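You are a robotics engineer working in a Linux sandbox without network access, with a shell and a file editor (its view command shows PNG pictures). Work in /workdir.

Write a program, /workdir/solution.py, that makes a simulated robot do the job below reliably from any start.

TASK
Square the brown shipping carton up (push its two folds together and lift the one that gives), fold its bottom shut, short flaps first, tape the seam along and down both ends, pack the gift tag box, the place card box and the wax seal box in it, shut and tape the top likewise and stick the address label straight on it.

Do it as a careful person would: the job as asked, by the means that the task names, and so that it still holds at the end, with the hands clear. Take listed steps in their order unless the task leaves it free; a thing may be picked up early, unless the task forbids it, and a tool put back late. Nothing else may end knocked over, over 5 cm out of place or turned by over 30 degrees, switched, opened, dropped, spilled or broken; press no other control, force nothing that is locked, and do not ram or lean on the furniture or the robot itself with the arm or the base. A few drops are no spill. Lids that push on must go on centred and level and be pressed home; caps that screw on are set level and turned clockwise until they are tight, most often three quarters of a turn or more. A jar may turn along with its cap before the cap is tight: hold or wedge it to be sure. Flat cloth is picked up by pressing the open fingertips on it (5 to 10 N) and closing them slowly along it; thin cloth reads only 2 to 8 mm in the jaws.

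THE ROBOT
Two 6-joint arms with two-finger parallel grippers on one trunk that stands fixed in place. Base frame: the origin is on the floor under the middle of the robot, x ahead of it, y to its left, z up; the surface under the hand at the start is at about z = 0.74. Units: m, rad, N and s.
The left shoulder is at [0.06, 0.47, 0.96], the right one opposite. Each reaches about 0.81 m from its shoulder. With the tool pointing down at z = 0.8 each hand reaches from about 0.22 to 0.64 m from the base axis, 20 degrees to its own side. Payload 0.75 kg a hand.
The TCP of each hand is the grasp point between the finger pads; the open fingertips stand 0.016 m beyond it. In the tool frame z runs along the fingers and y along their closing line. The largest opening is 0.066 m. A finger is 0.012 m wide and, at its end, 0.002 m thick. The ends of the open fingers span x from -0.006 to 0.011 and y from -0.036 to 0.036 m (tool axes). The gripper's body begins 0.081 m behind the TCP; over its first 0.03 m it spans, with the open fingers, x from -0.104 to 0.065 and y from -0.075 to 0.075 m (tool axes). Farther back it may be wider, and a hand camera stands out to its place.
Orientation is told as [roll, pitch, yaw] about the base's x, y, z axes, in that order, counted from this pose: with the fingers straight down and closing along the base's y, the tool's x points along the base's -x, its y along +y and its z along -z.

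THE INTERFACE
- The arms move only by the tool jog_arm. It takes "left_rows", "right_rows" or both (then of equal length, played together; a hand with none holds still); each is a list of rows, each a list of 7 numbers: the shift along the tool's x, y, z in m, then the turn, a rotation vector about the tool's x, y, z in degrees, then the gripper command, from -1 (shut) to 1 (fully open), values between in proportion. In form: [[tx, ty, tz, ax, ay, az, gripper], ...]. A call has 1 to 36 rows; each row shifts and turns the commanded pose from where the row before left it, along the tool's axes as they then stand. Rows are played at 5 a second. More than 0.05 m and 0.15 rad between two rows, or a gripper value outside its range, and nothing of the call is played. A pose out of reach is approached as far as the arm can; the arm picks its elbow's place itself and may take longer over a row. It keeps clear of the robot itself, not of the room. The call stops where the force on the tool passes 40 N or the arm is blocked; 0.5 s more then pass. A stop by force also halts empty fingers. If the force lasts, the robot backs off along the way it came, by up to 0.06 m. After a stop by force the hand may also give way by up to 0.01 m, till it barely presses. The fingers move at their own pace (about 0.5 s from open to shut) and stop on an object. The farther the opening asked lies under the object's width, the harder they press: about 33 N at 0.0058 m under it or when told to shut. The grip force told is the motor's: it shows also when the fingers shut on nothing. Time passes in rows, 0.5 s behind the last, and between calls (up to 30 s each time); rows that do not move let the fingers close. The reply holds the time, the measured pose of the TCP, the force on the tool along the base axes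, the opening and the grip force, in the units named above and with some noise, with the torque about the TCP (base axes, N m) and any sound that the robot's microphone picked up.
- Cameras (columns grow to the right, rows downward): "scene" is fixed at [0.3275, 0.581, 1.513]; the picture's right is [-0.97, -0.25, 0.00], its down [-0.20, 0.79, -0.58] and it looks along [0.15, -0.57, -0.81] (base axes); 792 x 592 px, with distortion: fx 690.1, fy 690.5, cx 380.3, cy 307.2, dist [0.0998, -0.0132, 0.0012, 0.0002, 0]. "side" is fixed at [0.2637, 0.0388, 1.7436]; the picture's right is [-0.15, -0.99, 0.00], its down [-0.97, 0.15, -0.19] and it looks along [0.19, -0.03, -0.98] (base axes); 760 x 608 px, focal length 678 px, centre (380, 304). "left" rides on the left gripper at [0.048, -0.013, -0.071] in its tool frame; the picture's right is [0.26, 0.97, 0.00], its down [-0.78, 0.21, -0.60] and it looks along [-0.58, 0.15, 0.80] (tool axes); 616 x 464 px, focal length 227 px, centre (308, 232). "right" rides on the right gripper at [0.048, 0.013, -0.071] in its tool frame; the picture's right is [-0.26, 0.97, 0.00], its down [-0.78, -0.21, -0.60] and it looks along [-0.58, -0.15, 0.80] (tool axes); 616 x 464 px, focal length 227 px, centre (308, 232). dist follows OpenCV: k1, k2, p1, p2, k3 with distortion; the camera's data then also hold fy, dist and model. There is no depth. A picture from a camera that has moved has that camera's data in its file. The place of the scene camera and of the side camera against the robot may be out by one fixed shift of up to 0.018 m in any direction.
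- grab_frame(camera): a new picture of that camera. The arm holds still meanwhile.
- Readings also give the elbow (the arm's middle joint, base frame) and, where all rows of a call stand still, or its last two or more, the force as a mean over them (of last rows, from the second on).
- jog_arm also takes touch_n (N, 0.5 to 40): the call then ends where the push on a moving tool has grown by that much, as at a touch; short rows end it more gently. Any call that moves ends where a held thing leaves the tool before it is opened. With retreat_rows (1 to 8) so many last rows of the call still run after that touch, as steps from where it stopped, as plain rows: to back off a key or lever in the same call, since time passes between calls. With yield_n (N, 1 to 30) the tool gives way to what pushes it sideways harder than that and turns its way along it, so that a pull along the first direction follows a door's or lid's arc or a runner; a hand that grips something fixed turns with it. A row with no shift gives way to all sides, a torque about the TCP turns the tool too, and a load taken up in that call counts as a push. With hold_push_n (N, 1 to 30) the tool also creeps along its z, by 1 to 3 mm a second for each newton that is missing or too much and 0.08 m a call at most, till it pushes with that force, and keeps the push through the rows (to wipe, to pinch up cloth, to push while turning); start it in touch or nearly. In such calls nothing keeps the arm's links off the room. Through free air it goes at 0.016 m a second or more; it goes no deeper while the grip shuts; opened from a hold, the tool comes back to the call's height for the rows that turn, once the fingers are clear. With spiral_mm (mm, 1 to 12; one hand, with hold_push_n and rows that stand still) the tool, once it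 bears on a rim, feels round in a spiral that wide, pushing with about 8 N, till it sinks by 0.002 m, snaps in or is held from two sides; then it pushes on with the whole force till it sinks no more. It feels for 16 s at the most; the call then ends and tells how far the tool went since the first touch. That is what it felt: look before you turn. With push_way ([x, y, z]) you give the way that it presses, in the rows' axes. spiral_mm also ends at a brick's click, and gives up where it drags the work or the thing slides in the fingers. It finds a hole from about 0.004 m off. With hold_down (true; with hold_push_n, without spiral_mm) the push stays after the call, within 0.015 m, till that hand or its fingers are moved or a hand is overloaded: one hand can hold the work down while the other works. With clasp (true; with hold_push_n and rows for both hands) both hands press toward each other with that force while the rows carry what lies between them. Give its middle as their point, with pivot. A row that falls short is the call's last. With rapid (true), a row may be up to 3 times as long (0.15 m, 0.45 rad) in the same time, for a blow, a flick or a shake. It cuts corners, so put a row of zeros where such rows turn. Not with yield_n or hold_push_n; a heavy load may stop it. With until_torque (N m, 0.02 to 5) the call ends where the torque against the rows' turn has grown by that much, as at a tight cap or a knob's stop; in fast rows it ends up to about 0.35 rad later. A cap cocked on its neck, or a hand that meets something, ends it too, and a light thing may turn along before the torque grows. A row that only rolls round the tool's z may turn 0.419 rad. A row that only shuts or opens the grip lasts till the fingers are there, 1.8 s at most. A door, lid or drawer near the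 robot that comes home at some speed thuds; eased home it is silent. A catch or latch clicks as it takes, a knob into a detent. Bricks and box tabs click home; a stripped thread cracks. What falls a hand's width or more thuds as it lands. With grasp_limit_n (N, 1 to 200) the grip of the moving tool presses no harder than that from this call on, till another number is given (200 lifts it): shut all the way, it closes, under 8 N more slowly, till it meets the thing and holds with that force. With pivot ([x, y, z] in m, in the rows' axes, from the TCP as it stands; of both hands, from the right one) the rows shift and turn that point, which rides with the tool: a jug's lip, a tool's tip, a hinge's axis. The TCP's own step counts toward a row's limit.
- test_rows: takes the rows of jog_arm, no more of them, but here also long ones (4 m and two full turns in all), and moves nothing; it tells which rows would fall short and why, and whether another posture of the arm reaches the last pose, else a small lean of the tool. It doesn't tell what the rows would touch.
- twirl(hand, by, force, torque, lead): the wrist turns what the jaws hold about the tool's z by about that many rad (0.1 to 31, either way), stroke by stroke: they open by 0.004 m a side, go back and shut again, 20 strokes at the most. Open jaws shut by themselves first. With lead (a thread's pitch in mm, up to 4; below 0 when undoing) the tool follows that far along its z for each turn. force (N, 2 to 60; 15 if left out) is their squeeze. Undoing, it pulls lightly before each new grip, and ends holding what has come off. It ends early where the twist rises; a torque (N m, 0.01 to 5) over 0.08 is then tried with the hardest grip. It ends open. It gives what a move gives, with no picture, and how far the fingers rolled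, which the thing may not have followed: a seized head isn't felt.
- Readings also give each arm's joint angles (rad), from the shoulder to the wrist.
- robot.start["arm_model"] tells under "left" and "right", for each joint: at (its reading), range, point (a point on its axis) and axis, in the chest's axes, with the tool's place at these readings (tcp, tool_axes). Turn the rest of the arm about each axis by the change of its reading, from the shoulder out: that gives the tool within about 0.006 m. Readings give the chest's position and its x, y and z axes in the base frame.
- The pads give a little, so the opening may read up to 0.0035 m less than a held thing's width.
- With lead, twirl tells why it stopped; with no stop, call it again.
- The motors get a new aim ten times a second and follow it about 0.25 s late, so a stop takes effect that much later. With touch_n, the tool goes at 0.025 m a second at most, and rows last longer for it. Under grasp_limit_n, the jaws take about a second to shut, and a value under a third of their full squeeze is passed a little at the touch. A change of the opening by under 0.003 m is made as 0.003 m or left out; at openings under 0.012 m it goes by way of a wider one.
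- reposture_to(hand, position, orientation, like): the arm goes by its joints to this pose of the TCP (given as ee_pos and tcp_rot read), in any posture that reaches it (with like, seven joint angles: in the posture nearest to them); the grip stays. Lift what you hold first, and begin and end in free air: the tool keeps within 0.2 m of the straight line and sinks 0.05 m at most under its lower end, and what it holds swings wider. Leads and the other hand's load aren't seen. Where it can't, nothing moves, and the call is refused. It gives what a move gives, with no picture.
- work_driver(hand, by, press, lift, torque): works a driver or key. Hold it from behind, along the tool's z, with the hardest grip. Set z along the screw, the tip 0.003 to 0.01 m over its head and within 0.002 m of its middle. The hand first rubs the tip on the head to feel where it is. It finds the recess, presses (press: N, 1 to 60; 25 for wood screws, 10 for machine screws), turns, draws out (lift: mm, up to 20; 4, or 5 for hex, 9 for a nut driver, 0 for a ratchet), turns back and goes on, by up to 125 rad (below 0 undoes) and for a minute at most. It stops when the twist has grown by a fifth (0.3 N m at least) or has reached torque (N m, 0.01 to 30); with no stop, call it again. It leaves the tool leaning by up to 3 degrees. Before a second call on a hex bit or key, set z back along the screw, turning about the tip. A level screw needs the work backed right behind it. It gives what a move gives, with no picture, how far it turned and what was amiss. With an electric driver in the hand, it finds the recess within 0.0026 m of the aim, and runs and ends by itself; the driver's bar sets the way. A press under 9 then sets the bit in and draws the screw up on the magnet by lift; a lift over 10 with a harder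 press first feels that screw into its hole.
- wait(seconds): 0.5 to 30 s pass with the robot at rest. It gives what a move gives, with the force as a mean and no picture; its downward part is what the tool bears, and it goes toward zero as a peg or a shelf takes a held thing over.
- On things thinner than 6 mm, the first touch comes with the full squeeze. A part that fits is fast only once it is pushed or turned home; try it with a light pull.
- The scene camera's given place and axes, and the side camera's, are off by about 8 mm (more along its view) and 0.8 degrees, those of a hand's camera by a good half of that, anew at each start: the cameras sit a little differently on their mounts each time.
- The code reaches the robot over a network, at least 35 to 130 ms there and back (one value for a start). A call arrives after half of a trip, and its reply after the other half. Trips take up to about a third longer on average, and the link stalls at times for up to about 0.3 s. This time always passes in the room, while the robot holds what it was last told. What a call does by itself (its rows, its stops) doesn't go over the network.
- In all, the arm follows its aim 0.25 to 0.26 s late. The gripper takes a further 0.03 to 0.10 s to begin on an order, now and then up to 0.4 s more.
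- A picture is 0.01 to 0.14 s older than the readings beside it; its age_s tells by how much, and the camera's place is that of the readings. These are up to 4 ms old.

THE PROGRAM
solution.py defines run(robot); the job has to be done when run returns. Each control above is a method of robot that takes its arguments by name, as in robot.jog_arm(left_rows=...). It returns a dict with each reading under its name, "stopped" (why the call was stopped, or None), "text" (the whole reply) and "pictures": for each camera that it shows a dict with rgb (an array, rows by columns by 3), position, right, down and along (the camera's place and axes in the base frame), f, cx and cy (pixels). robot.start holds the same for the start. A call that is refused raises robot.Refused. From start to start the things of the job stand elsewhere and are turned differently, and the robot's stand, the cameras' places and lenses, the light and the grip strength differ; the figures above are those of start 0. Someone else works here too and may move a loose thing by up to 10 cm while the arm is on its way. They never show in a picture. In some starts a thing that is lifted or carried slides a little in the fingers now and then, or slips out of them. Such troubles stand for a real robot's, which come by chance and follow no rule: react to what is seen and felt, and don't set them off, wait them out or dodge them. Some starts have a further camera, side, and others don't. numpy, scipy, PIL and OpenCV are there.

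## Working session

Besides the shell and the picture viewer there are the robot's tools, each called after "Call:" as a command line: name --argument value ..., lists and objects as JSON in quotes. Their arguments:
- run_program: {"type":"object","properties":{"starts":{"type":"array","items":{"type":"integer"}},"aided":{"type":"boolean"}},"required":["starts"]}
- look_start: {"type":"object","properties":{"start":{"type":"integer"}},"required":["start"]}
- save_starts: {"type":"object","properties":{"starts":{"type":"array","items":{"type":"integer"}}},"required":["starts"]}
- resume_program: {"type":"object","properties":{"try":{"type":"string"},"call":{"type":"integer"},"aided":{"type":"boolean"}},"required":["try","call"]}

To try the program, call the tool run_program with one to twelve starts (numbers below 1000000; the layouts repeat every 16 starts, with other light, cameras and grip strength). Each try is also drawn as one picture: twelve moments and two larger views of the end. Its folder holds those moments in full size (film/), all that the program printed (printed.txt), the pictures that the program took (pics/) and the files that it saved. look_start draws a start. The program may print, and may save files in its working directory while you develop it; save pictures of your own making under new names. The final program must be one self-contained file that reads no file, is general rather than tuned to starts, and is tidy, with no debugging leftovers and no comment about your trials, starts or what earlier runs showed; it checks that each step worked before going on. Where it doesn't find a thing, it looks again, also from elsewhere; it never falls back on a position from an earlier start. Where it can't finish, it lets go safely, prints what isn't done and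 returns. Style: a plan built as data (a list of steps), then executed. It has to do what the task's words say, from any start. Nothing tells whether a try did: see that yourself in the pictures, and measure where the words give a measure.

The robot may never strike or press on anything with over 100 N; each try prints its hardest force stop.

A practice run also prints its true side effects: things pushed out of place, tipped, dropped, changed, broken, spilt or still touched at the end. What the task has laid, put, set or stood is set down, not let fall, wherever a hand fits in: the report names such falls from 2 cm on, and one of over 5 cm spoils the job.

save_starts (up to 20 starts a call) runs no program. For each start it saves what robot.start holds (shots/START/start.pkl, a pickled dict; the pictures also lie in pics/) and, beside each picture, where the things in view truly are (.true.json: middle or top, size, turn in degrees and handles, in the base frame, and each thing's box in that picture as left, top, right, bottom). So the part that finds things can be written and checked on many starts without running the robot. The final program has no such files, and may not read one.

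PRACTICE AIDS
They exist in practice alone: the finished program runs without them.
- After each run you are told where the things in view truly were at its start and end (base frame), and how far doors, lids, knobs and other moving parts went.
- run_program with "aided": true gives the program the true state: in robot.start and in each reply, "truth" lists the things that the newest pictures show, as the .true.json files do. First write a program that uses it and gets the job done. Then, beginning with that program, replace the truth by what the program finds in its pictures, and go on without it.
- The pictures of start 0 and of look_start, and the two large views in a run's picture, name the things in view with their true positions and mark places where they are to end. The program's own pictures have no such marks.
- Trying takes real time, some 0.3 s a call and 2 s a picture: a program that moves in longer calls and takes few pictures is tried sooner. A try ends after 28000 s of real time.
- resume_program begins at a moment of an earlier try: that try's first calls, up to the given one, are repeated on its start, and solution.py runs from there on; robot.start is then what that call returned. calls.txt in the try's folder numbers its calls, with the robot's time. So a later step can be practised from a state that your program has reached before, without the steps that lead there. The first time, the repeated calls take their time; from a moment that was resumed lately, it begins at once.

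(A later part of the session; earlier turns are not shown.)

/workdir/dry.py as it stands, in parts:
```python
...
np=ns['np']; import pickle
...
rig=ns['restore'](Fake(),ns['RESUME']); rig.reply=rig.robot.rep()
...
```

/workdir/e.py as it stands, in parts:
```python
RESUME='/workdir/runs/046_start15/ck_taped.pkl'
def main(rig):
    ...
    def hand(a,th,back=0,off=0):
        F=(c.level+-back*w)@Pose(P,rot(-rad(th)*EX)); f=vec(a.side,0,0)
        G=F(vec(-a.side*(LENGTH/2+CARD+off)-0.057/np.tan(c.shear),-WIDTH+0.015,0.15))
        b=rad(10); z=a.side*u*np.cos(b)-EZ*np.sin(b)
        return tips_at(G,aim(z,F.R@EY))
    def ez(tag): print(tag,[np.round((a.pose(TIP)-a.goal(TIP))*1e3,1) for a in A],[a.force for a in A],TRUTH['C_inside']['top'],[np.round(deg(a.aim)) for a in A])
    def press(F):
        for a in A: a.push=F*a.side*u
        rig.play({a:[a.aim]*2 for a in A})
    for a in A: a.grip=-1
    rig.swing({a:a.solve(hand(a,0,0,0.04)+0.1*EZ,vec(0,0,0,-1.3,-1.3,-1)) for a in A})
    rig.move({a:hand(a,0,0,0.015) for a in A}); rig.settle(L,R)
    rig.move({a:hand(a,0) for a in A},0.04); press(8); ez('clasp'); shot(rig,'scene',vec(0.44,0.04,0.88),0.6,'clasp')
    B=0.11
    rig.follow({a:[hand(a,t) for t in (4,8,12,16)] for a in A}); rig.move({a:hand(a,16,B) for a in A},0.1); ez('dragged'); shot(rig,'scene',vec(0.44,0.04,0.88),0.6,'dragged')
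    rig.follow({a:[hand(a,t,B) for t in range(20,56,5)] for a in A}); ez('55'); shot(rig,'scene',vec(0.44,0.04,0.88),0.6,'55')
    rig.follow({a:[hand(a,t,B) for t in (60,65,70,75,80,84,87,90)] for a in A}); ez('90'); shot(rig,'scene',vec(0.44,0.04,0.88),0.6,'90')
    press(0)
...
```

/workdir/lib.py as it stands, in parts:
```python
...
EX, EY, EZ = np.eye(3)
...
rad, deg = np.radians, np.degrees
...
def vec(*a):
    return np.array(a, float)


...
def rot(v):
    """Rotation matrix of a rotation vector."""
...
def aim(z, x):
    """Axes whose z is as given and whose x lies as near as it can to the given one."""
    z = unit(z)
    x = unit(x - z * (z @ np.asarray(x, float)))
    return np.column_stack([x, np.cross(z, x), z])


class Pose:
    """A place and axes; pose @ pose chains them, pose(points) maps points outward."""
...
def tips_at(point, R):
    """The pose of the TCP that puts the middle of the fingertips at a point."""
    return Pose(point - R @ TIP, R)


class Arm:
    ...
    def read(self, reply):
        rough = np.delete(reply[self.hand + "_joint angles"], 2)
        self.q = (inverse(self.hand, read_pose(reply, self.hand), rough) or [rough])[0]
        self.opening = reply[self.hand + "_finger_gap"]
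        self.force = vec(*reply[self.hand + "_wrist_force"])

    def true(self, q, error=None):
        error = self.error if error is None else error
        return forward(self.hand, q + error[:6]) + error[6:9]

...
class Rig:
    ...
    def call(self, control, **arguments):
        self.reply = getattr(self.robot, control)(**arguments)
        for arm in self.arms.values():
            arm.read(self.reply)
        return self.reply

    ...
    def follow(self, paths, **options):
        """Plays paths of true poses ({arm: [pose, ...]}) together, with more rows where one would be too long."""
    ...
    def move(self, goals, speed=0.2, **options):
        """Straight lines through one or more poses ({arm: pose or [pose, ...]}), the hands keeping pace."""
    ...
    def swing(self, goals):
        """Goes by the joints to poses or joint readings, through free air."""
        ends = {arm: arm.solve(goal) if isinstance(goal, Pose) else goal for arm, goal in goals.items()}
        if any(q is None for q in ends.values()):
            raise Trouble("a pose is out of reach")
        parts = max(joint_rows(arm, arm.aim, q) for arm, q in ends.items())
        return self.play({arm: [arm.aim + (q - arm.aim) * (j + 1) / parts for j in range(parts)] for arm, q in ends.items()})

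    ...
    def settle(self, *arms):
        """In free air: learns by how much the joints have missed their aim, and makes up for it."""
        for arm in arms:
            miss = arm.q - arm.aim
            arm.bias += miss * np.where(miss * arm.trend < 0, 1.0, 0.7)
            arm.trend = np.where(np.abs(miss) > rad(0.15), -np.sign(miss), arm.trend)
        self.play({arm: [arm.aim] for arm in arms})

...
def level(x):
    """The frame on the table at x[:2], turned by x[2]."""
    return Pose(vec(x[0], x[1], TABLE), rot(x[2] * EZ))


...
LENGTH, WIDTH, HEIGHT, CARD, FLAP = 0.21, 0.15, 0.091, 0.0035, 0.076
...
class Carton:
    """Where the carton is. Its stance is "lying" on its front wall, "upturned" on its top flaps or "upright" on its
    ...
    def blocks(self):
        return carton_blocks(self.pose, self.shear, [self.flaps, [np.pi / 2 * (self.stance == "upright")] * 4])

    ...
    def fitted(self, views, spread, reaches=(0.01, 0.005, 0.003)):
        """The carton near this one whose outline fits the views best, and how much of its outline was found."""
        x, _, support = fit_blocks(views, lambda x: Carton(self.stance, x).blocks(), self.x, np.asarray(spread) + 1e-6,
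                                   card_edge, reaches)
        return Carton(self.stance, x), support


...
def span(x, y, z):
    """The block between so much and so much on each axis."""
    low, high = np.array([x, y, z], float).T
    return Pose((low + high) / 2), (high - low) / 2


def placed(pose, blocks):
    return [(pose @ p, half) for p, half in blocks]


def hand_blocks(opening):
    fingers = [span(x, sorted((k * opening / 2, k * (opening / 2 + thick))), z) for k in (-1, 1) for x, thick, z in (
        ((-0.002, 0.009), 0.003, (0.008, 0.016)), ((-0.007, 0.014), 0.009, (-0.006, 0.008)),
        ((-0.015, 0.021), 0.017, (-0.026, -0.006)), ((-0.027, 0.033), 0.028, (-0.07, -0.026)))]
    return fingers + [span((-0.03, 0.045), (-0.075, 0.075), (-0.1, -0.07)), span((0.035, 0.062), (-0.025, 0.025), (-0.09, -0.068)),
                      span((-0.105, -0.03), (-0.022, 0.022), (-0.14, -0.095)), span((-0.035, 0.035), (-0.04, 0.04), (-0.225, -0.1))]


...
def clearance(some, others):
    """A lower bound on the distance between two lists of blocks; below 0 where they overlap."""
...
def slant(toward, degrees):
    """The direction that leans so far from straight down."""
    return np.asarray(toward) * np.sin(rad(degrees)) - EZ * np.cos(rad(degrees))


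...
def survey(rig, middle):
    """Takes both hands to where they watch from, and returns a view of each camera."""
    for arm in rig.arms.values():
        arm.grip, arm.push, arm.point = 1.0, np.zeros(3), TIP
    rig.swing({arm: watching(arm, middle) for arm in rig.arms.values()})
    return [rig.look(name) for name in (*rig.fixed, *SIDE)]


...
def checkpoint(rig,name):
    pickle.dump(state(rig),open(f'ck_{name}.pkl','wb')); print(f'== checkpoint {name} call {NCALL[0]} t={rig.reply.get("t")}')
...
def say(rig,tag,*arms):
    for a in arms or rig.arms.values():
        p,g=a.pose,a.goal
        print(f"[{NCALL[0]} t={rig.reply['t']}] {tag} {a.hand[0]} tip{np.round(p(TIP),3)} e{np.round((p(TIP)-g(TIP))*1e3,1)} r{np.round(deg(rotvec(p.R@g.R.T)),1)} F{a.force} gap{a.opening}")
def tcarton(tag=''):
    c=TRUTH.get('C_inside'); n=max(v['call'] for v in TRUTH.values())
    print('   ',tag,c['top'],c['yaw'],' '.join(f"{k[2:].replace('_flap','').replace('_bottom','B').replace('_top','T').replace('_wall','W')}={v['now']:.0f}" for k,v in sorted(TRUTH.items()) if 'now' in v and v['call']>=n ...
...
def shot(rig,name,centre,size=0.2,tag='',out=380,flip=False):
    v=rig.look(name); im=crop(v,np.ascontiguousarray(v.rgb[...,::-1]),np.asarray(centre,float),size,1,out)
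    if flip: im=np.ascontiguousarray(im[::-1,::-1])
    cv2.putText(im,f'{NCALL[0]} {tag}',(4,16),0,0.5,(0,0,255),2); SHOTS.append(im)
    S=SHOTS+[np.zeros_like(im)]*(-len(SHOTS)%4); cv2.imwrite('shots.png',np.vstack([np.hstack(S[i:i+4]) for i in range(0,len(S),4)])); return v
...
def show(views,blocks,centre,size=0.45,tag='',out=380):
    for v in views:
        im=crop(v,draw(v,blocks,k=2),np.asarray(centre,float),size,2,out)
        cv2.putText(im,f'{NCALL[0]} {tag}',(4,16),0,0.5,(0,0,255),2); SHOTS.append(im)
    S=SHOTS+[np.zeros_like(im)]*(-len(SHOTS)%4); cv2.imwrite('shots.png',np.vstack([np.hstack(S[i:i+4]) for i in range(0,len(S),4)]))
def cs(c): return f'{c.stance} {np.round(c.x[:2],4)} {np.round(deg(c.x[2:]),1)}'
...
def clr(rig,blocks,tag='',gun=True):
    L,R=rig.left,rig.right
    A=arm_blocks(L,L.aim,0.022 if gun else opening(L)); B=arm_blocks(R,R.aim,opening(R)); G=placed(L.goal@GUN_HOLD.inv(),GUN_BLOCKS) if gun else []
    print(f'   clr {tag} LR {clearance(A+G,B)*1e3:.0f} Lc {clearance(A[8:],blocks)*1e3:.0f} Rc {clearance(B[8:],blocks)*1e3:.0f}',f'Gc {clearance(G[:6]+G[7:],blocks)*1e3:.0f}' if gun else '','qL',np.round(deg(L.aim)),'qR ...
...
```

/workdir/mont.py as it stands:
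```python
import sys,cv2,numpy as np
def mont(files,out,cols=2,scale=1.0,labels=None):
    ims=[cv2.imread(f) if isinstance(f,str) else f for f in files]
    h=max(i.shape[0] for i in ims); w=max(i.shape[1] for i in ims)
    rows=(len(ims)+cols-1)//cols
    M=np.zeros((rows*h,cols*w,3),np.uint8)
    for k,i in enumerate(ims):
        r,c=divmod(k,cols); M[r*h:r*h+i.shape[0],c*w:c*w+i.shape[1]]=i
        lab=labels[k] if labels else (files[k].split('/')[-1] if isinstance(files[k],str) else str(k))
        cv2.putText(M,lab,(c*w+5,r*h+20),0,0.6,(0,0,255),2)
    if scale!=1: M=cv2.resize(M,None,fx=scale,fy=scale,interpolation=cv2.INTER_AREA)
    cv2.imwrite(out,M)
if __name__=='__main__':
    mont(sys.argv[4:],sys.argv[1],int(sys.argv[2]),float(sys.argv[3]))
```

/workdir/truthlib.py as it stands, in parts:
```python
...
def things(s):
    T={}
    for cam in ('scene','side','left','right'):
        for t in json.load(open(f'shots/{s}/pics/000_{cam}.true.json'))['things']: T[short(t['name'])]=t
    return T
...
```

Call:
resume_program --try "046_start15" --call 230 --aided true

```text
start 15: the program ran to its end; ended at 341 s after 11 calls; force stops 0; side effects: order right is still touched; order left is still touched; picture: runs/052_start15/film.png
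truly, at the start (base frame, m): brown shipping carton middle [0.482, 0.034, 0.742], turned -87.0 degrees; gift tag box middle [0.605, -0.354, 0.764], turned -165.0 degrees; brown shipping carton inside top [0.443, 0.032, 0.818], turned -87.0 degrees; place card box middle [0.462, -0.381, 0.763], turned -165.0 degrees; wax seal box middle [0.513, -0.29, 0.766], turned -165.0 degrees; address label middle [0.383, 0.266, 0.815], turned -103.0 degrees; brown shipping carton left bottom flap middle [0.401, 0.06, 0.748], turned to 0.0 degrees (shut 90.0, open 0.0); brown shipping carton front bottom flap middle [0.399, 0.029, 0.742], turned to 0.0 degrees (shut 90.0, open 0.0); brown shipping carton left wall middle [0.481, 0.064, 0.748], turned to 2.0 degrees (shut 90.0, open 0.0); label feeder middle [0.427, 0.256, 0.777], turned -103.0 degrees; brown shipping carton back bottom flap middle [0.406, -0.12, 0.751], turned to 0.0 degrees (shut 90.0, open 0.0); brown shipping carton left top flap middle [0.561, 0.068, 0.748], turned to 0.0 degrees (shut 90.0, open 0.0); brown shipping carton front top flap middle [0.566, 0.038, 0.742], turned to 0.0 degrees (shut 90.0, open 0.0); brown shipping carton back wall middle [0.49, -0.116, 0.751], turned to 178.0 degrees (shut 90.0, open 0.0); brown shipping carton back top flap middle [0.574, -0.112, 0.751], turned to 0.0 degrees (shut 90.0, open 0.0); red tape gun middle [0.58, 0.33, 0.769], turned -90.0 degrees
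truly, at the end (base frame, m): brown shipping carton middle [0.408, 0.035, 0.936], turned -76.0 degrees; gift tag box middle [0.605, -0.354, 0.764], turned -165.0 degrees; brown shipping carton inside top [0.482, 0.054, 0.896], turned -76.0 degrees; place card box middle [0.462, -0.381, 0.763], turned -165.0 degrees; wax seal box middle [0.511, -0.267, 0.766], turned -166.0 degrees; address label middle [0.383, 0.266, 0.815], turned -103.0 degrees; brown shipping carton right wall middle [0.478, -0.061, 0.873], turned to 87.4 degrees (shut 90.0, open 0.0); brown shipping carton left wall middle [0.425, 0.146, 0.873], turned to 87.4 degrees (shut 90.0, open 0.0); brown shipping carton right bottom flap middle [0.502, -0.015, 0.895], turned to 90.9 degrees (shut 90.0, open 0.0); brown shipping carton left bottom flap middle [0.466, 0.117, 0.898], turned to 91.2 degrees (shut 90.0, open 0.0); brown shipping carton right top flap middle [0.415, -0.077, 0.827], turned to 0.0 degrees (shut 90.0, open 0.0); brown shipping carton left top flap middle [0.362, 0.13, 0.827], turned to 0.2 degrees (shut 90.0, open 0.0); brown shipping carton front bottom flap middle [0.465, 0.049, 0.931], turned to 90.0 degrees (shut 90.0, open 0.0); brown shipping carton back bottom flap middle [0.51, 0.054, 0.868], turned to 90.3 degrees (shut 90.0, open 0.0); brown shipping carton front top flap middle [0.342, 0.018, 0.887], turned to 0.3 degrees (shut 90.0, open 0.0); brown shipping carton back wall middle [0.495, 0.051, 0.81], turned to 92.6 degrees (shut 90.0, open 0.0)
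truly, parts that move: brown shipping carton left bottom flap turns from 90 (shut) to 0 (open) degrees: 0 at the start, 0 to 91.3 on the way, 91.2 at the end; brown shipping carton front bottom flap turns from 90 (shut) to 0 (open) degrees: 0 at the start, 0 to 90 on the way, 90 at the end; brown shipping carton left wall turns from 90 (shut) to 0 (open) degrees: 2 at the start, 2 to 87.4 on the way, 87.4 at the end; brown shipping carton back bottom flap turns from 90 (shut) to 0 (open) degrees: 0 at the start, 0 to 90.3 on the way, 90.3 at the end; brown shipping carton left top flap turns from 90 (shut) to 0 (open) degrees: 0 at the start, 0 to 0.2 on the way, 0.2 at the end; brown shipping carton front top flap turns from 90 (shut) to 0 (open) degrees: 0 at the start, 0 to 1 on the way, 0.3 at the end; brown shipping carton back wall turns from 90 (shut) to 0 (open) degrees: 178 at the start, 92.6 to 178 on the way, 92.6 at the end; brown shipping carton back top flap turns from 90 (shut) to 0 (open) degrees: 0 at the start, 0 to 0 on the way, 0 at the end
```

```bash
cd /workdir; ./last
```

```text
## runs/052_start15
clasp [array([ 0.5, -0.2, -1.2]), array([ 3.5, -1.2,  0.6])] [array([-7.7, 12.6,  5.7]), array([ -4.6, -12. ,   3.5])] [0.43, 0.041, 0.901] [array([ 29.,  23., 138., -49., -67., -75.]), array([ 27.,  
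dragged [array([-2.4, -0.8,  0.7]), array([ 1.7, -0.9,  0.1])] [array([ 4. ,  2.5, -4.8]), array([10.9, -4.6, -6.3])] [0.367, 0.025, 0.917] [array([ 40.,  12., 147., -38., -63., -61.]), array([ 29.,  
55 [array([-2.6,  0.3, -2. ]), array([ 0.9, -1.9,  0.3])] [array([-10.5,  10.8,   2.8]), array([ -7.6, -13.3,   2.7])] [0.482, 0.054, 0.896] [array([ 21.,  19., 127., -65., -62.,  -3.]), array([ 25., 
Traceback (most recent call last):
  File "solution.py", line 923, in run
    try: main(rig)
         ~~~~^^^^^
  File "solution.py", line 994, in main
    rig.follow({a:[hand(a,t,B) for t in (60,65,70,75,80,84,87,90)] for a in A}); ez('90'); shot(rig,'scene',vec(0.44,0.04,0.88),0.6,'90')
    ~~~~~~~~~~^^^^^^^^^^^^^^^^^^^^^^^^^^^^^^^^^^^^^^^^^^^^^^^^^^^^^^^^^^^^^^^^^
  File "solution.py", line 461, in follow
    raise Trouble(f"the {arm.hand} hand can't reach {np.round(pose.p, 3)}")
<run_path>.Trouble: the right hand can't reach [ 0.564 -0.055  0.897]
```

View /workdir/v/s.png

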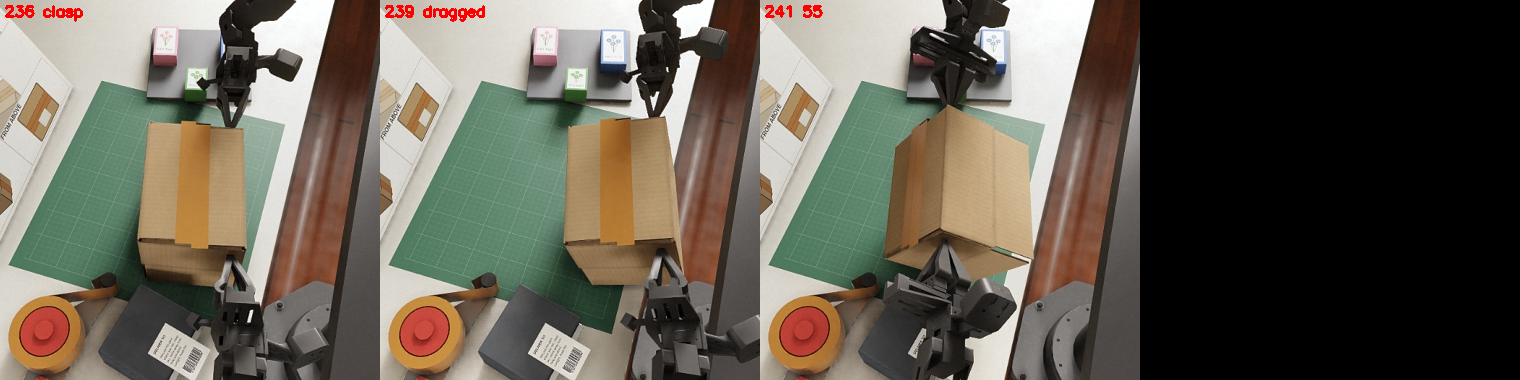

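```bash
cd /workdir; python3 - <<'EOF'
s=open('e.py').read()
s=s.replace("RESUME='/workdir/runs/046_start15/ck_taped.pkl'","RESUME=(52,241)")
a=s.index("    for a in A: a.grip=-1"); b=s.index("    rig.follow({a:[hand(a,t,B) for t in (60")
s=s[:a]+"    B=0.15\n    rig.move({a:hand(a,55,B) for a in A},0.08)\n"+s[b:]
open('e.py','w').write(s)
EOF
./mk e.py && python3 dry.py
```

```text
dry ok, t= 31.599999999999998
```

Call:
resume_program --try "052_start15" --call 241 --aided true

```text
start 15: the program ran to its end; ended at 377 s after 27 calls; force stops 0; side effects: none; picture: runs/053_start15/film.png
truly, at the start (base frame, m): brown shipping carton middle [0.482, 0.034, 0.742], turned -87.0 degrees; gift tag box middle [0.605, -0.354, 0.764], turned -165.0 degrees; brown shipping carton inside top [0.443, 0.032, 0.818], turned -87.0 degrees; place card box middle [0.462, -0.381, 0.763], turned -165.0 degrees; wax seal box middle [0.513, -0.29, 0.766], turned -165.0 degrees; address label middle [0.383, 0.266, 0.815], turned -103.0 degrees; brown shipping carton left bottom flap middle [0.401, 0.06, 0.748], turned to 0.0 degrees (shut 90.0, open 0.0); brown shipping carton front bottom flap middle [0.399, 0.029, 0.742], turned to 0.0 degrees (shut 90.0, open 0.0); brown shipping carton left wall middle [0.481, 0.064, 0.748], turned to 2.0 degrees (shut 90.0, open 0.0); label feeder middle [0.427, 0.256, 0.777], turned -103.0 degrees; brown shipping carton back bottom flap middle [0.406, -0.12, 0.751], turned to 0.0 degrees (shut 90.0, open 0.0); brown shipping carton left top flap middle [0.561, 0.068, 0.748], turned to 0.0 degrees (shut 90.0, open 0.0); brown shipping carton front top flap middle [0.566, 0.038, 0.742], turned to 0.0 degrees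 (shut 90.0, open 0.0); brown shipping carton back wall middle [0.49, -0.116, 0.751], turned to 178.0 degrees (shut 90.0, open 0.0); brown shipping carton back top flap middle [0.574, -0.112, 0.751], turned to 0.0 degrees (shut 90.0, open 0.0); red tape gun middle [0.58, 0.33, 0.769], turned -90.0 degrees
truly, at the end (base frame, m): brown shipping carton middle [0.481, 0.029, 0.787], turned -76.0 degrees; gift tag box middle [0.605, -0.354, 0.764], turned -165.0 degrees; brown shipping carton inside top [0.407, 0.01, 0.748], turned -76.0 degrees; place card box middle [0.462, -0.381, 0.763], turned -165.0 degrees; wax seal box middle [0.511, -0.267, 0.766], turned -166.0 degrees; address label middle [0.383, 0.266, 0.815], turned -103.0 degrees; brown shipping carton left top flap middle [0.381, 0.11, 0.867], turned to 0.2 degrees (shut 90.0, open 0.0); brown shipping carton back top flap middle [0.335, -0.015, 0.871], turned to 1.3 degrees (shut 90.0, open 0.0); brown shipping carton right top flap middle [0.434, -0.097, 0.867], turned to 0.0 degrees (shut 90.0, open 0.0); brown shipping carton left wall middle [0.381, 0.11, 0.787], turned to 87.4 degrees (shut 90.0, open 0.0); brown shipping carton back wall middle [0.334, -0.016, 0.787], turned to 92.6 degrees (shut 90.0, open 0.0); label feeder middle [0.427, 0.256, 0.777], turned -103.0 degrees; brown shipping carton right wall middle [0.434, -0.097, 0.787], turned to 87.4 degrees (shut 90.0, open 0.0); brown shipping carton front top flap middle [0.482, 0.029, 0.871], turned to -1.2 degrees (shut 90.0, open 0.0); brown shipping carton left bottom flap middle [0.392, 0.074, 0.746], turned to 90.0 degrees (shut 90.0, open 0.0); brown shipping carton right bottom flap middle [0.423, -0.06, 0.746], turned to 90.0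 degrees (shut 90.0, open 0.0)
truly, parts that move: brown shipping carton left bottom flap turns from 90 (shut) to 0 (open) degrees: 0 at the start, 0 to 91.3 on the way, 90 at the end; brown shipping carton front bottom flap turns from 90 (shut) to 0 (open) degrees: 0 at the start, 0 to 90 on the way, 90 at the end; brown shipping carton left wall turns from 90 (shut) to 0 (open) degrees: 2 at the start, 2 to 87.4 on the way, 87.4 at the end; brown shipping carton back bottom flap turns from 90 (shut) to 0 (open) degrees: 0 at the start, 0 to 90.3 on the way, 90.3 at the end; brown shipping carton left top flap turns from 90 (shut) to 0 (open) degrees: 0 at the start, 0 to 0.2 on the way, 0.2 at the end; brown shipping carton front top flap turns from 90 (shut) to 0 (open) degrees: 0 at the start, -1.2 to 1 on the way, -1.2 at the end; brown shipping carton back wall turns from 90 (shut) to 0 (open) degrees: 178 at the start, 92.6 to 178 on the way, 92.6 at the end; brown shipping carton back top flap turns from 90 (shut) to 0 (open) degrees: 0 at the start, 0 to 1.3 on the way, 1.3 at the end
```

```bash
cd /workdir; ./last
```

```text
## runs/053_start15
90 [array([-0.2,  0.3, -0.2]), array([ 3. , -2.4,  2.5])] [array([-9.7, 10.4,  4.2]), array([-10.6, -12.3,   4.2])] [0.446, 0.045, 0.897] [array([ 15.,  35., 113., -69., -66.,  31.]), array([  24.,   
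     [0.446, 0.045, 0.897] -75.0 backB=90 backT=1 frontB=90 frontT=0 leftB=90 leftT=0 leftW=87 rightB=90 rightT=0 rightW=87
lying [0.4863 0.0451] [-75.8  92.7   2.8   0.6   0.6  -1.1] 0.4588068181818182 [0.4823 0.0496 0.74  ]
     [0.446, 0.045, 0.897] -75.0 backB=90 backT=1 frontB=90 frontT=0 leftB=90 leftT=0 leftW=87 rightB=90 rightT=0 rightW=87
== checkpoint tipped call 251 t=352.4
[255 t=360.5] at l tip[0.393 0.032 0.896] e[1.6 0.7 1. ] r[-0.2 -0.1  0.5] F[-2.3  7.9  3.9] gap0.04
[257 t=362.2] grip l tip[0.393 0.031 0.895] e[ 1.4 -0.7  0.1] r[ 0. -0.  0.] F[-1.2  1.6  3.3] gap0.0022
     [0.446, 0.045, 0.897] -75.0 backB=90 backT=1 backW=93 frontB=90 frontT=1 leftB=90 leftT=0 leftW=87 rightB=90 rightT=0 rightW=87
[258 t=366.4] th45 l tip[0.413 0.021 0.951] e[ 0.9  0.8 -1.2] r[-0.3 -0.1  0. ] F[ 0.3 -1.8 -6.2] gap0.0022
     [0.446, 0.045, 0.897] -75.0 backB=90 backT=1 backW=93 frontB=90 frontT=-1 leftB=90 leftT=0 leftW=87 rightB=90 rightT=0 rightW=87
[260 t=370.9] th90 l tip[0.484 0.031 0.886] e[1.4 2.  1.7] r[-0.1 -0.4  0. ] F[-11.1  10.2  -1.5] gap0.0022
     [0.408, 0.01, 0.75] -76.0 backB=90 backT=1 backW=93 frontB=90 frontT=-1 leftB=90 leftT=0 leftW=87 rightB=90 rightT=0 rightW=87
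upright [0.4126 0.0066] [-75.7  92.7   2.1   1.    0.   -0.4] 0.7156593406593407
     [0.407, 0.01, 0.748] -76.0 backT=1 backW=93 frontT=-1 leftB=90 leftT=0 leftW=87 rightB=90 rightT=0 rightW=87
== checkpoint upright call 268 t=376.3
```

View /workdir/v/s.png

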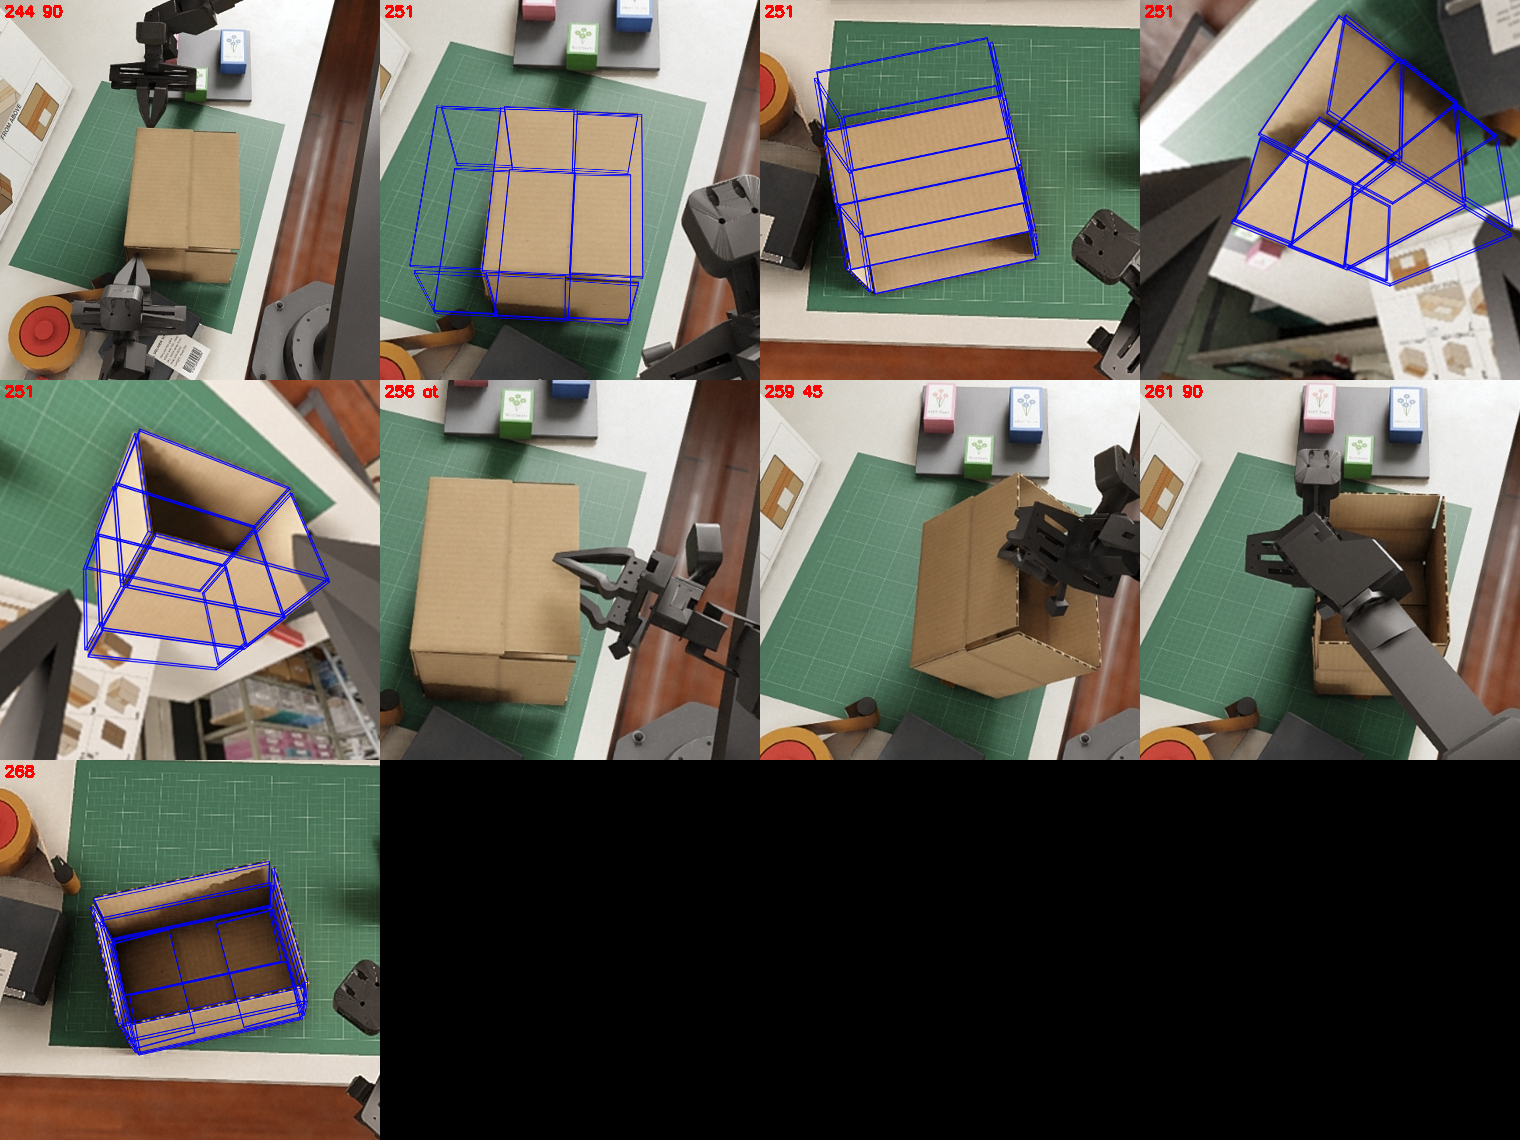

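```bash
cd /workdir
cat truthlib.py; python3 - <<'EOF'
import sys; sys.path.insert(0,'/workdir')
from truthlib import *
import numpy as np
for s in range(16):
    T=things(s); o=[]
    for k,v in T.items():
        if any(w in k for w in ('box','board','feeder','gun')) or k in('C','brown shipping carton'):
            c=v.get('centre',v.get('top')); o.append(f"{k.split()[0][:5] if 'feeder' not in k else 'feed'}({c[0]:.2f},{c[1]:.2f},{v.get('yaw'):.0f})")
    print(s,' '.join(sorted(o)))
EOF
```

```text
from lib import *
import json
def things(s):
    T={}
    for cam in ('scene','side','left','right'):
        for t in json.load(open(f'shots/{s}/pics/000_{cam}.true.json'))['things']: T[short(t['name'])]=t
    return T
if __name__=='__main__':
  print({k:(v.get('centre'),v.get('size'),v.get('yaw')) for k,v in things(15).items() if k[0]!='C'})
  ims=[]
  for s in range(16):
    T=things(s); im=np.full((260,390,3),255,np.uint8)
    def px(p): return np.int32(np.c_[195-p[:,1]*300,260-(p[:,0]-0.1)*300]*16)
    def rect(c,size,yaw,col):
        P=np.array([[1,1],[1,-1],[-1,-1],[-1,1]])*np.array(size[:2])/2@rot(rad(yaw)*EZ)[:2,:2].T+c[:2]; cv2.polylines(im,[px(P)],True,col,1,cv2.LINE_AA,4)
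    for x in (0.3,0.4,0.5,0.6): cv2.polylines(im,[px(np.array([[x,-.6],[x,.6]]))],False,(225,225,225),1,8,4)
    for y in (-.4,-.2,0,.2,.4): cv2.polylines(im,[px(np.array([[.1,y],[.9,y]]))],False,(225,225,225),1,8,4)
    for k,t in T.items():
        if k.startswith('C') or 'size' not in t: continue
        rect(np.array(t['centre']),t['size'],t['yaw'],(0,0,255) if 'gun' in k else (0,0,0))
    c=T['C_inside']; u=heading(rad(c['yaw'])); rect(np.array(c['top'])+0.0395*np.cross(EZ,u)+0.075*u,(0.36,0.243),c['yaw'],(0,120,200))
    cv2.putText(im,str(s),(5,20),0,0.6,(0,0,0),2); cv2.rectangle(im,(0,0),(389,259),(0,0,0)); ims.append(im)
  cv2.imwrite('v/a.png',np.vstack([np.hstack(ims[i:i+4]) for i in range(0,16,4)]))
0 C(0.44,0.09,-69) feed(0.42,0.37,-90) gift_(0.47,-0.37,73) order(0.52,-0.31,73) place(0.52,-0.24,73) wax_s(0.57,-0.33,73)
1 C(0.54,0.19,-104) feed(0.49,0.48,-76) gift_(0.64,-0.35,154) order(0.58,-0.29,154) place(0.51,-0.27,154) wax_s(0.61,-0.24,154)
2 feed(0.48,0.34,-79) gift_(0.52,-0.24,-111) order(0.47,-0.30,-111) place(0.46,-0.37,-111) wax_s(0.42,-0.28,-111)
3 feed(0.37,0.33,-80) gift_(0.43,-0.32,15) place(0.57,-0.29,15) wax_s(0.52,-0.39,15)
4 gift_(0.37,-0.23,-39) place(0.47,-0.33,-39) wax_s(0.37,-0.34,-39)
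5 C(0.41,0.09,-103) feed(0.34,0.35,-73) gift_(0.39,-0.28,-17) order(0.46,-0.33,-17) place(0.53,-0.33,-17) wax_s(0.44,-0.38,-17)
6 feed(0.35,0.26,-118) gift_(0.52,-0.45,-141) place(0.40,-0.54,-141) wax_s(0.41,-0.43,-141)
7 C(0.46,0.09,-97) feed(0.37,0.35,-81) gift_(0.44,-0.43,69) place(0.50,-0.30,69) wax_s(0.54,-0.39,69)
8 feed(0.34,0.22,-111) gift_(0.45,-0.43,-111) order(0.39,-0.49,-111) place(0.39,-0.56,-111) red_t(0.52,0.28,-88) wax_s(0.34,-0.47,-111)
9 feed(0.37,0.24,-100) gift_(0.46,-0.34,-104) order(0.41,-0.40,-104) place(0.42,-0.47,-104) wax_s(0.36,-0.39,-104)
10 feed(0.37,0.29,-94) gift_(0.39,-0.40,53) order(0.46,-0.36,53) place(0.48,-0.29,53) wax_s(0.50,-0.40,53)
11 feed(0.47,0.28,-60) gift_(0.52,-0.28,-16) place(0.65,-0.34,-16) wax_s(0.56,-0.39,-16)
12 feed(0.34,0.38,-108) gift_(0.47,-0.35,-155) place(0.33,-0.41,-155) wax_s(0.37,-0.31,-155)
13 C(0.47,0.01,-88) gift_(0.39,-0.46,62) order(0.45,-0.41,62) place(0.47,-0.34,62) wax_s(0.50,-0.43,62)
14 C(0.47,0.05,-95) feed(0.41,0.26,-107) gift_(0.42,-0.32,-23) order(0.48,-0.38,-23) place(0.55,-0.39,-23) wax_s(0.45,-0.43,-23)
15 C(0.48,0.03,-87) feed(0.43,0.26,-103) gift_(0.60,-0.35,-165) place(0.46,-0.38,-165) red_t(0.58,0.33,-90) wax_s(0.51,-0.29,-165)
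```

```bash
cd /workdir; python3 truthlib.py; python3 mont.py v/b.png 4 0.55 $(for s in 0 1 2 3 4 5 6 7 8 9 10 11 12 13 14 15; do echo shots/$s/pics/000_side.png; done)
```

```text
{'gift_tag_box': ([0.605, -0.354, 0.764], [0.05, 0.085, 0.032], -165.0), 'place_card_box': ([0.462, -0.381, 0.763], [0.054, 0.1, 0.03], -165.0), 'wax_seal_box': ([0.513, -0.29, 0.766], [0.045, 0.06, 0.036], -165.0), 'address_label': ([0.383, 0.266, 0.815], [0.05, 0.076, 0.0], -103.0), 'label_feeder': ([0.427, 0.256, 0.777], [0.12, 0.118, 0.075], -103.0), 'red_tape_gun': ([0.58, 0.33, 0.769], [0.307, 0.125, 0.058], -90.0)}
```

View /workdir/v/a.png

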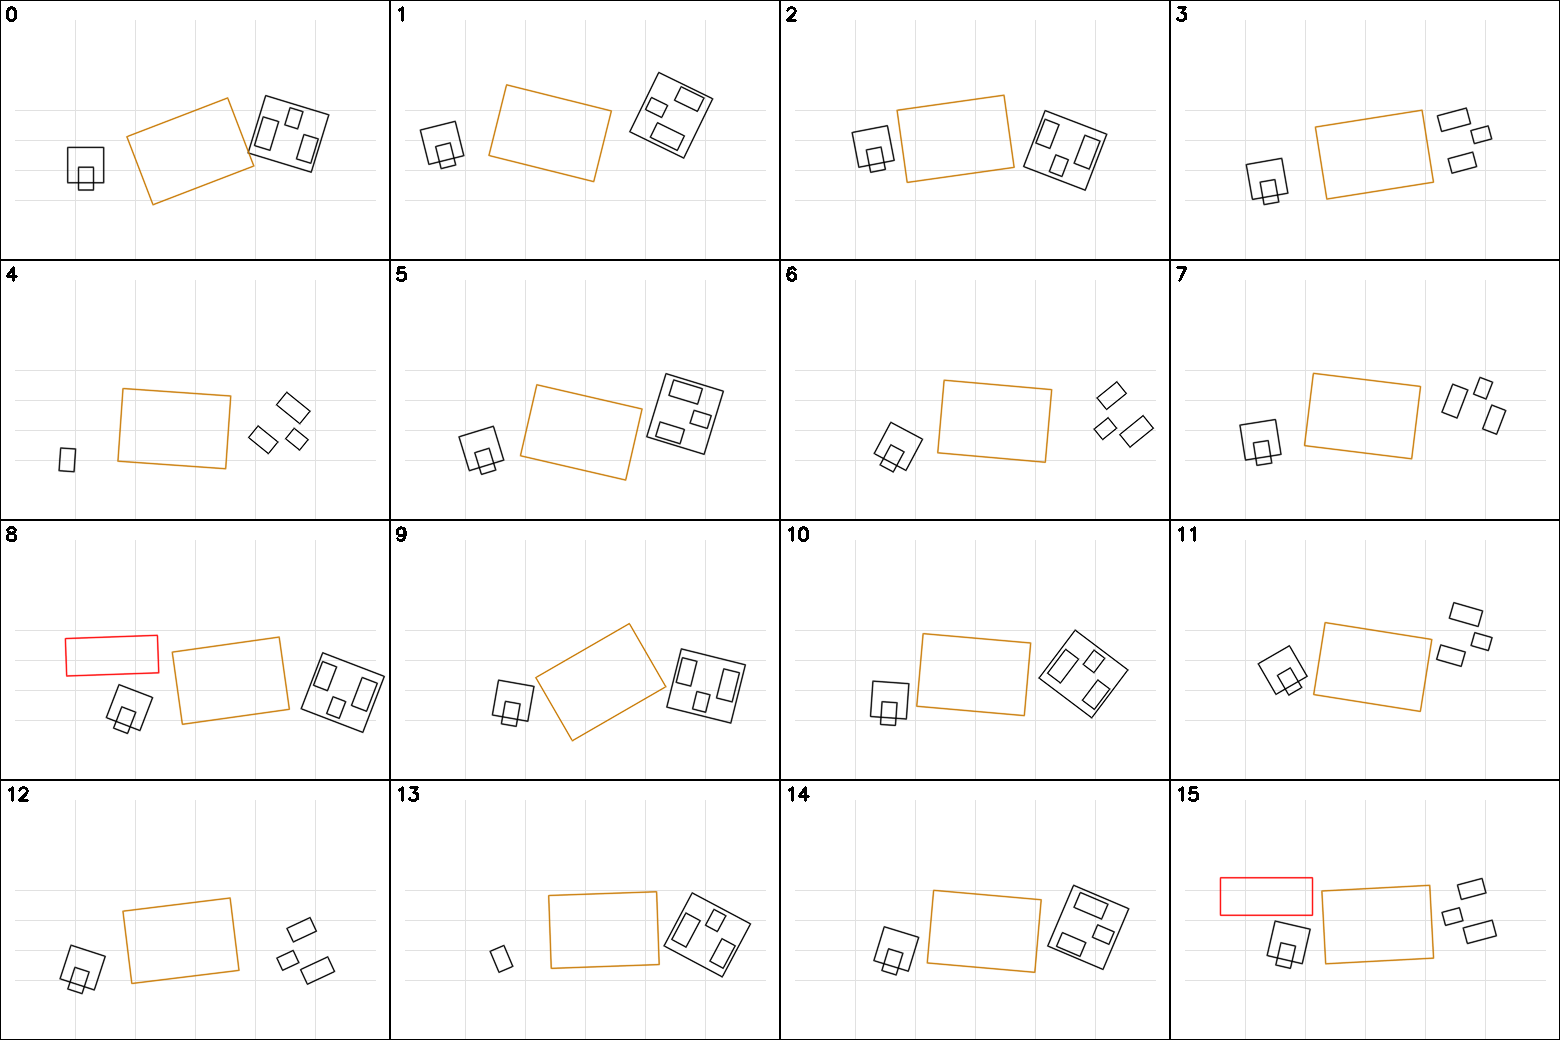

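```bash
cd /workdir; cat > t.py <<'EOF'
from lib import *
import itertools
c=Carton('upright',vec(0,0,0,rad(90))); B=[b for k,b in enumerate(c.blocks()) if k%3!=2]
def hb(opening):
    H=hand_blocks(opening); H[8]=span((-0.03,0.045),(-0.075,0.075),(-0.105,-0.079)); return H
for name,size in (('blue',(0.054,0.1,0.03)),('green',(0.045,0.06,0.036))):
  for ub,sig in ((0,0),(0.062,15),(0.062,20),(0.062,25)):
    if name=='green' and ub: continue
    res=[]
    for g in (15,20,25,30,35,40):
      best=(-1,)
      for wt in np.arange(0.0,0.06,0.004):
        Rb=rot(-rad(sig)*EY); zc=0.747+0.003+size[0]/2*np.sin(rad(sig))+size[2]/2*np.cos(rad(sig))
        P=Pose(vec(ub,wt,zc),Rb)@tips_at(vec(0,0,size[2]/2-0.014),aim(slant(EY,g),-EY))
        H=placed(P,hb(size[0]+0.006))
        cw=clearance(H,[B[0],B[1],B[4],B[5]]); cu=clearance(H,[B[2],B[3],B[6],B[7]])
        best=max(best,(round(cw*1e3),round(wt*1e3),round(cu*1e3)))
      res.append((g,best))
    print(name,ub,sig,res)
EOF
python3 t.py
```

```text
blue 0 0 [(15, (-1,)), (20, (-1,)), (25, (1, 28, 30)), (30, (1, 48, 30)), (35, (-1,)), (40, (-1,))]
blue 0.062 15 [(15, (-1,)), (20, (-1,)), (25, (-1,)), (30, (-1,)), (35, (-1,)), (40, (-1,))]
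blue 0.062 20 [(15, (-1,)), (20, (-1,)), (25, (-1,)), (30, (-1,)), (35, (-1,)), (40, (-1,))]
blue 0.062 25 [(15, (-1,)), (20, (-1,)), (25, (-1,)), (30, (-1,)), (35, (-1,)), (40, (-1,))]
green 0 0 [(15, (-1,)), (20, (1, 20, 30)), (25, (5, 32, 30)), (30, (6, 48, 30)), (35, (-1,)), (40, (-1,))]
```

```bash
cd /workdir; python3 - <<'EOF'
from truthlib import *
T=things(15)
for k in ('C_inside','C','gift_tag_box','address_label','label_feeder','red_tape_gun','C_left_top_flap'): print(T.get(k))
print(json.load(open('shots/15/pics/000_scene.true.json')).keys())
EOF
ls start0 start0/pics; python3 -c "
import json; d=json.load(open('/workdir/start0/pics/000_scene.json')); print(d)"
```

```text
{'name': 'brown shipping carton inside', 'top': [0.443, 0.032, 0.818], 'size': [0.198, 0.138], 'yaw': -87.0}
{'name': 'brown shipping carton', 'centre': [0.482, 0.034, 0.742], 'size': [0.21, 0.091, 0.004], 'yaw': -87.0, 'tilt': 0, 'foot_top_z': [0.74, 0.743]}
{'name': 'gift tag box', 'centre': [0.605, -0.354, 0.764], 'size': [0.05, 0.085, 0.032], 'yaw': -165.0, 'tilt': 0, 'foot_top_z': [0.748, 0.78], 'box': [243, 271, 287, 309]}
{'name': 'address label', 'centre': [0.383, 0.266, 0.815], 'size': [0.05, 0.076, 0.0], 'yaw': -103.0, 'tilt': 0, 'foot_top_z': [0.815, 0.816]}
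{'name': 'label feeder', 'centre': [0.427, 0.256, 0.777], 'size': [0.12, 0.118, 0.075], 'yaw': -103.0, 'tilt': 0, 'foot_top_z': [0.74, 0.815], 'box': [529, 75, 616, 169]}
{'name': 'red tape gun', 'centre': [0.58, 0.33, 0.769], 'size': [0.307, 0.125, 0.058], 'yaw': -90.0, 'tilt': 0, 'foot_top_z': [0.74, 0.798], 'handles': [[0.563, 0.424, 0.769]], 'box': [517, 169, 616, 201]}
{'name': 'brown shipping carton left top flap', 'centre': [0.561, 0.068, 0.748], 'handles': [[0.59, 0.069, 0.748]], 'moves': 'turns', 'axis': [-0.05, 1.0, -0.03], 'pivot': [0.522, 0.066, 0.748], 'now': 0.0, 'shut_open': [90.0, 0.0]}
dict_keys(['time_s', 'things'])
start0:
pics

start0/pics:
000_left.json
000_left.png
000_right.json
000_right.png
000_scene.json
000_scene.png
000_side.json
000_side.png
{'position': [0.3275, 0.581, 1.513], 'right': [-0.9685, -0.2491, 0.0], 'down': [-0.2022, 0.7862, -0.584], 'along': [0.1455, -0.5656, -0.8117], 'f': 690.1, 'cx': 380.3, 'cy': 307.2, 'fy': 690.5, 'dist': [0.0998, -0.0132, 0.0012, 0.0002, 0], 'model': 'radial', 'age_s': 0.07}
```

View /workdir/runs/053_start15/film.png

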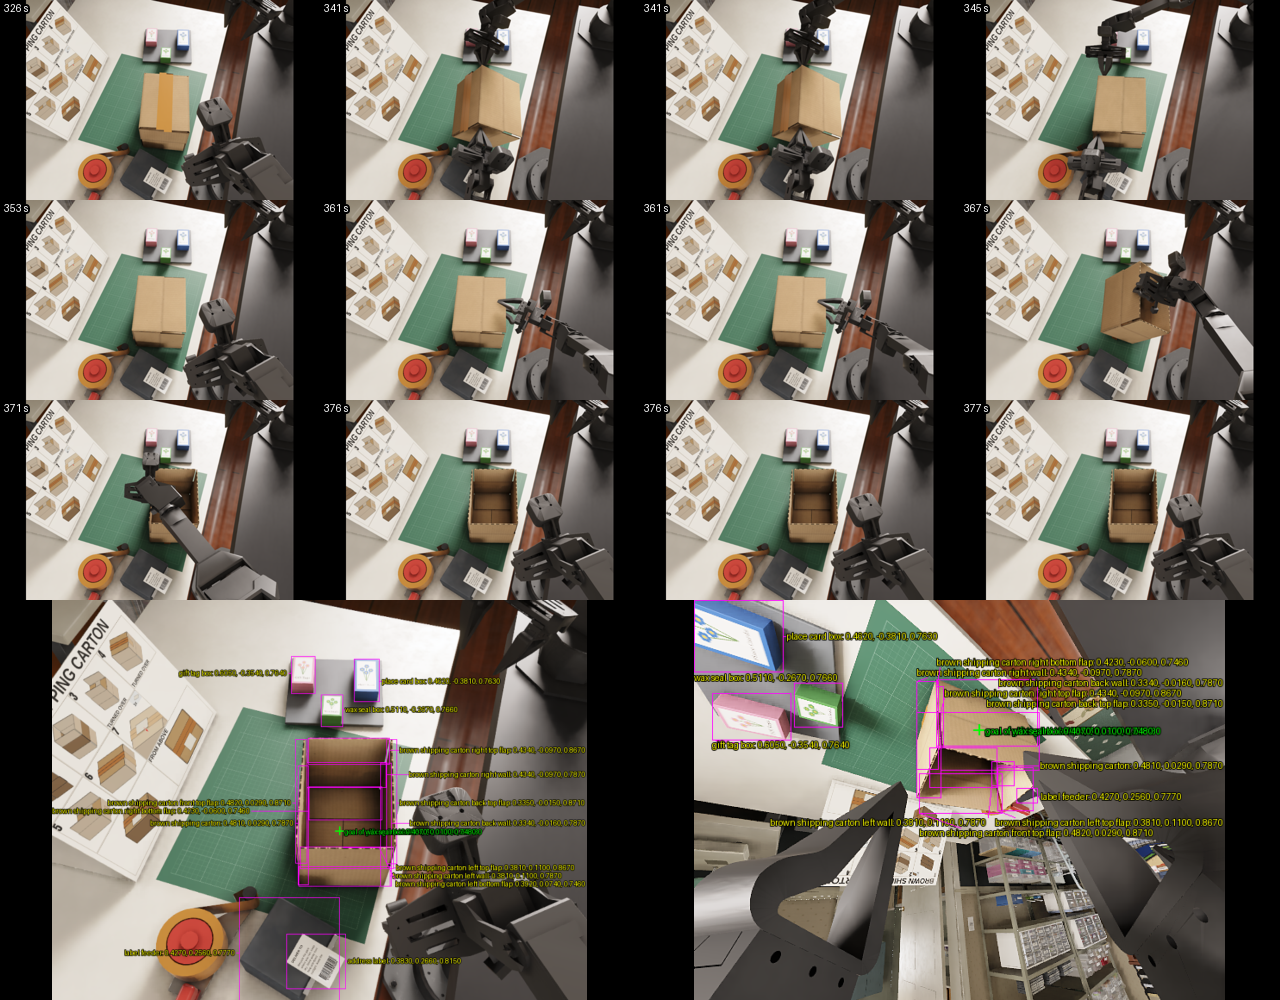

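```bash
cd /workdir; cat > e.py <<'EOF'
RESUME='/workdir/runs/053_start15/ck_upright.pkl'
def main(rig):
    L,R=rig.left,rig.right
    c=Carton('upright',rig.cx); u,w=c.u,c.w
    def hinge(k):
        wall,half=c.blocks()[3*k]; return Pose(wall(-half[1]*EY),aim(EZ,wall.R[:,2]))
    Hs={L:hinge(2),R:hinge(0)}
    mid=c.level.p
    def at(a,th,off=0):
        H=Hs[a]; t=rad(th); r=0.058
        p=H(r*vec(np.sin(t),0,np.cos(t))+(CARD/2+0.005+off)*vec(np.cos(t),0,-np.sin(t))); p=p-u*((p-mid)@u)
        return tips_at(p,aim(slant(a.side*u,32),-w))
    for a in Hs: a.grip=-1
    rig.swing({a:at(a,0,0.012)+0.05*EZ for a in Hs}); clr(rig,c.blocks(),'above',False); rig.move({a:at(a,0,0.012) for a in Hs}); rig.settle(L,R); clr(rig,c.blocks(),'in',False)
    for lo,hi,F in ((5,-20,2),(-20,-45,4),(-45,-65,5)):
        t=rad(hi)
        for a in Hs: a.push=-F*(np.cos(t)*Hs[a].R[:,0]-np.sin(t)*EZ)
        rig.move({a:[at(a,t) for t in np.arange(lo-5,hi-1,-5)] for a in Hs},0.1); say(rig,f'th{hi}'); shot(rig,'scene',vec(0.42,0.0,0.88),0.45,f'{hi}'); tcarton()
    rig.call('wait',seconds=6); say(rig,'held'); tcarton()
    for a in Hs: a.push=0*EZ
    rig.move({a:[at(a,t) for t in (-50,-35,-15)]+[at(a,-15)+0.06*EZ] for a in Hs},0.1); tcarton()
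    views=survey(rig,mid); tcarton()
    c,s=Carton('upright',np.r_[c.x[:4],rad(-30),0,rad(-30),0]).fitted(views,[0.01,0.01,0.1,0.02,0.2,0.02,0.2,0.02],(0.02,0.01,0.005,0.003)); print(cs(c),s)
    show(views[:1],c.blocks(),vec(0.42,0.0,0.85))
    rig.cx=c.x; checkpoint(rig,'spread')
EOF
./mk e.py && python3 dry.py -v | grep -E "clr|dry|Trouble"
```

```text
   clr above LR 22 Lc 65 Rc 65  qL [41. 33. 68. 23. 54. 47.] qR [49. 28. 77. 26. 61. 20.]
   clr in LR 22 Lc 15 Rc 15  qL [41. 36. 73. 25. 47. 43.] qR [49. 31. 82. 29. 55. 15.]
dry ok, t= 19.6
```

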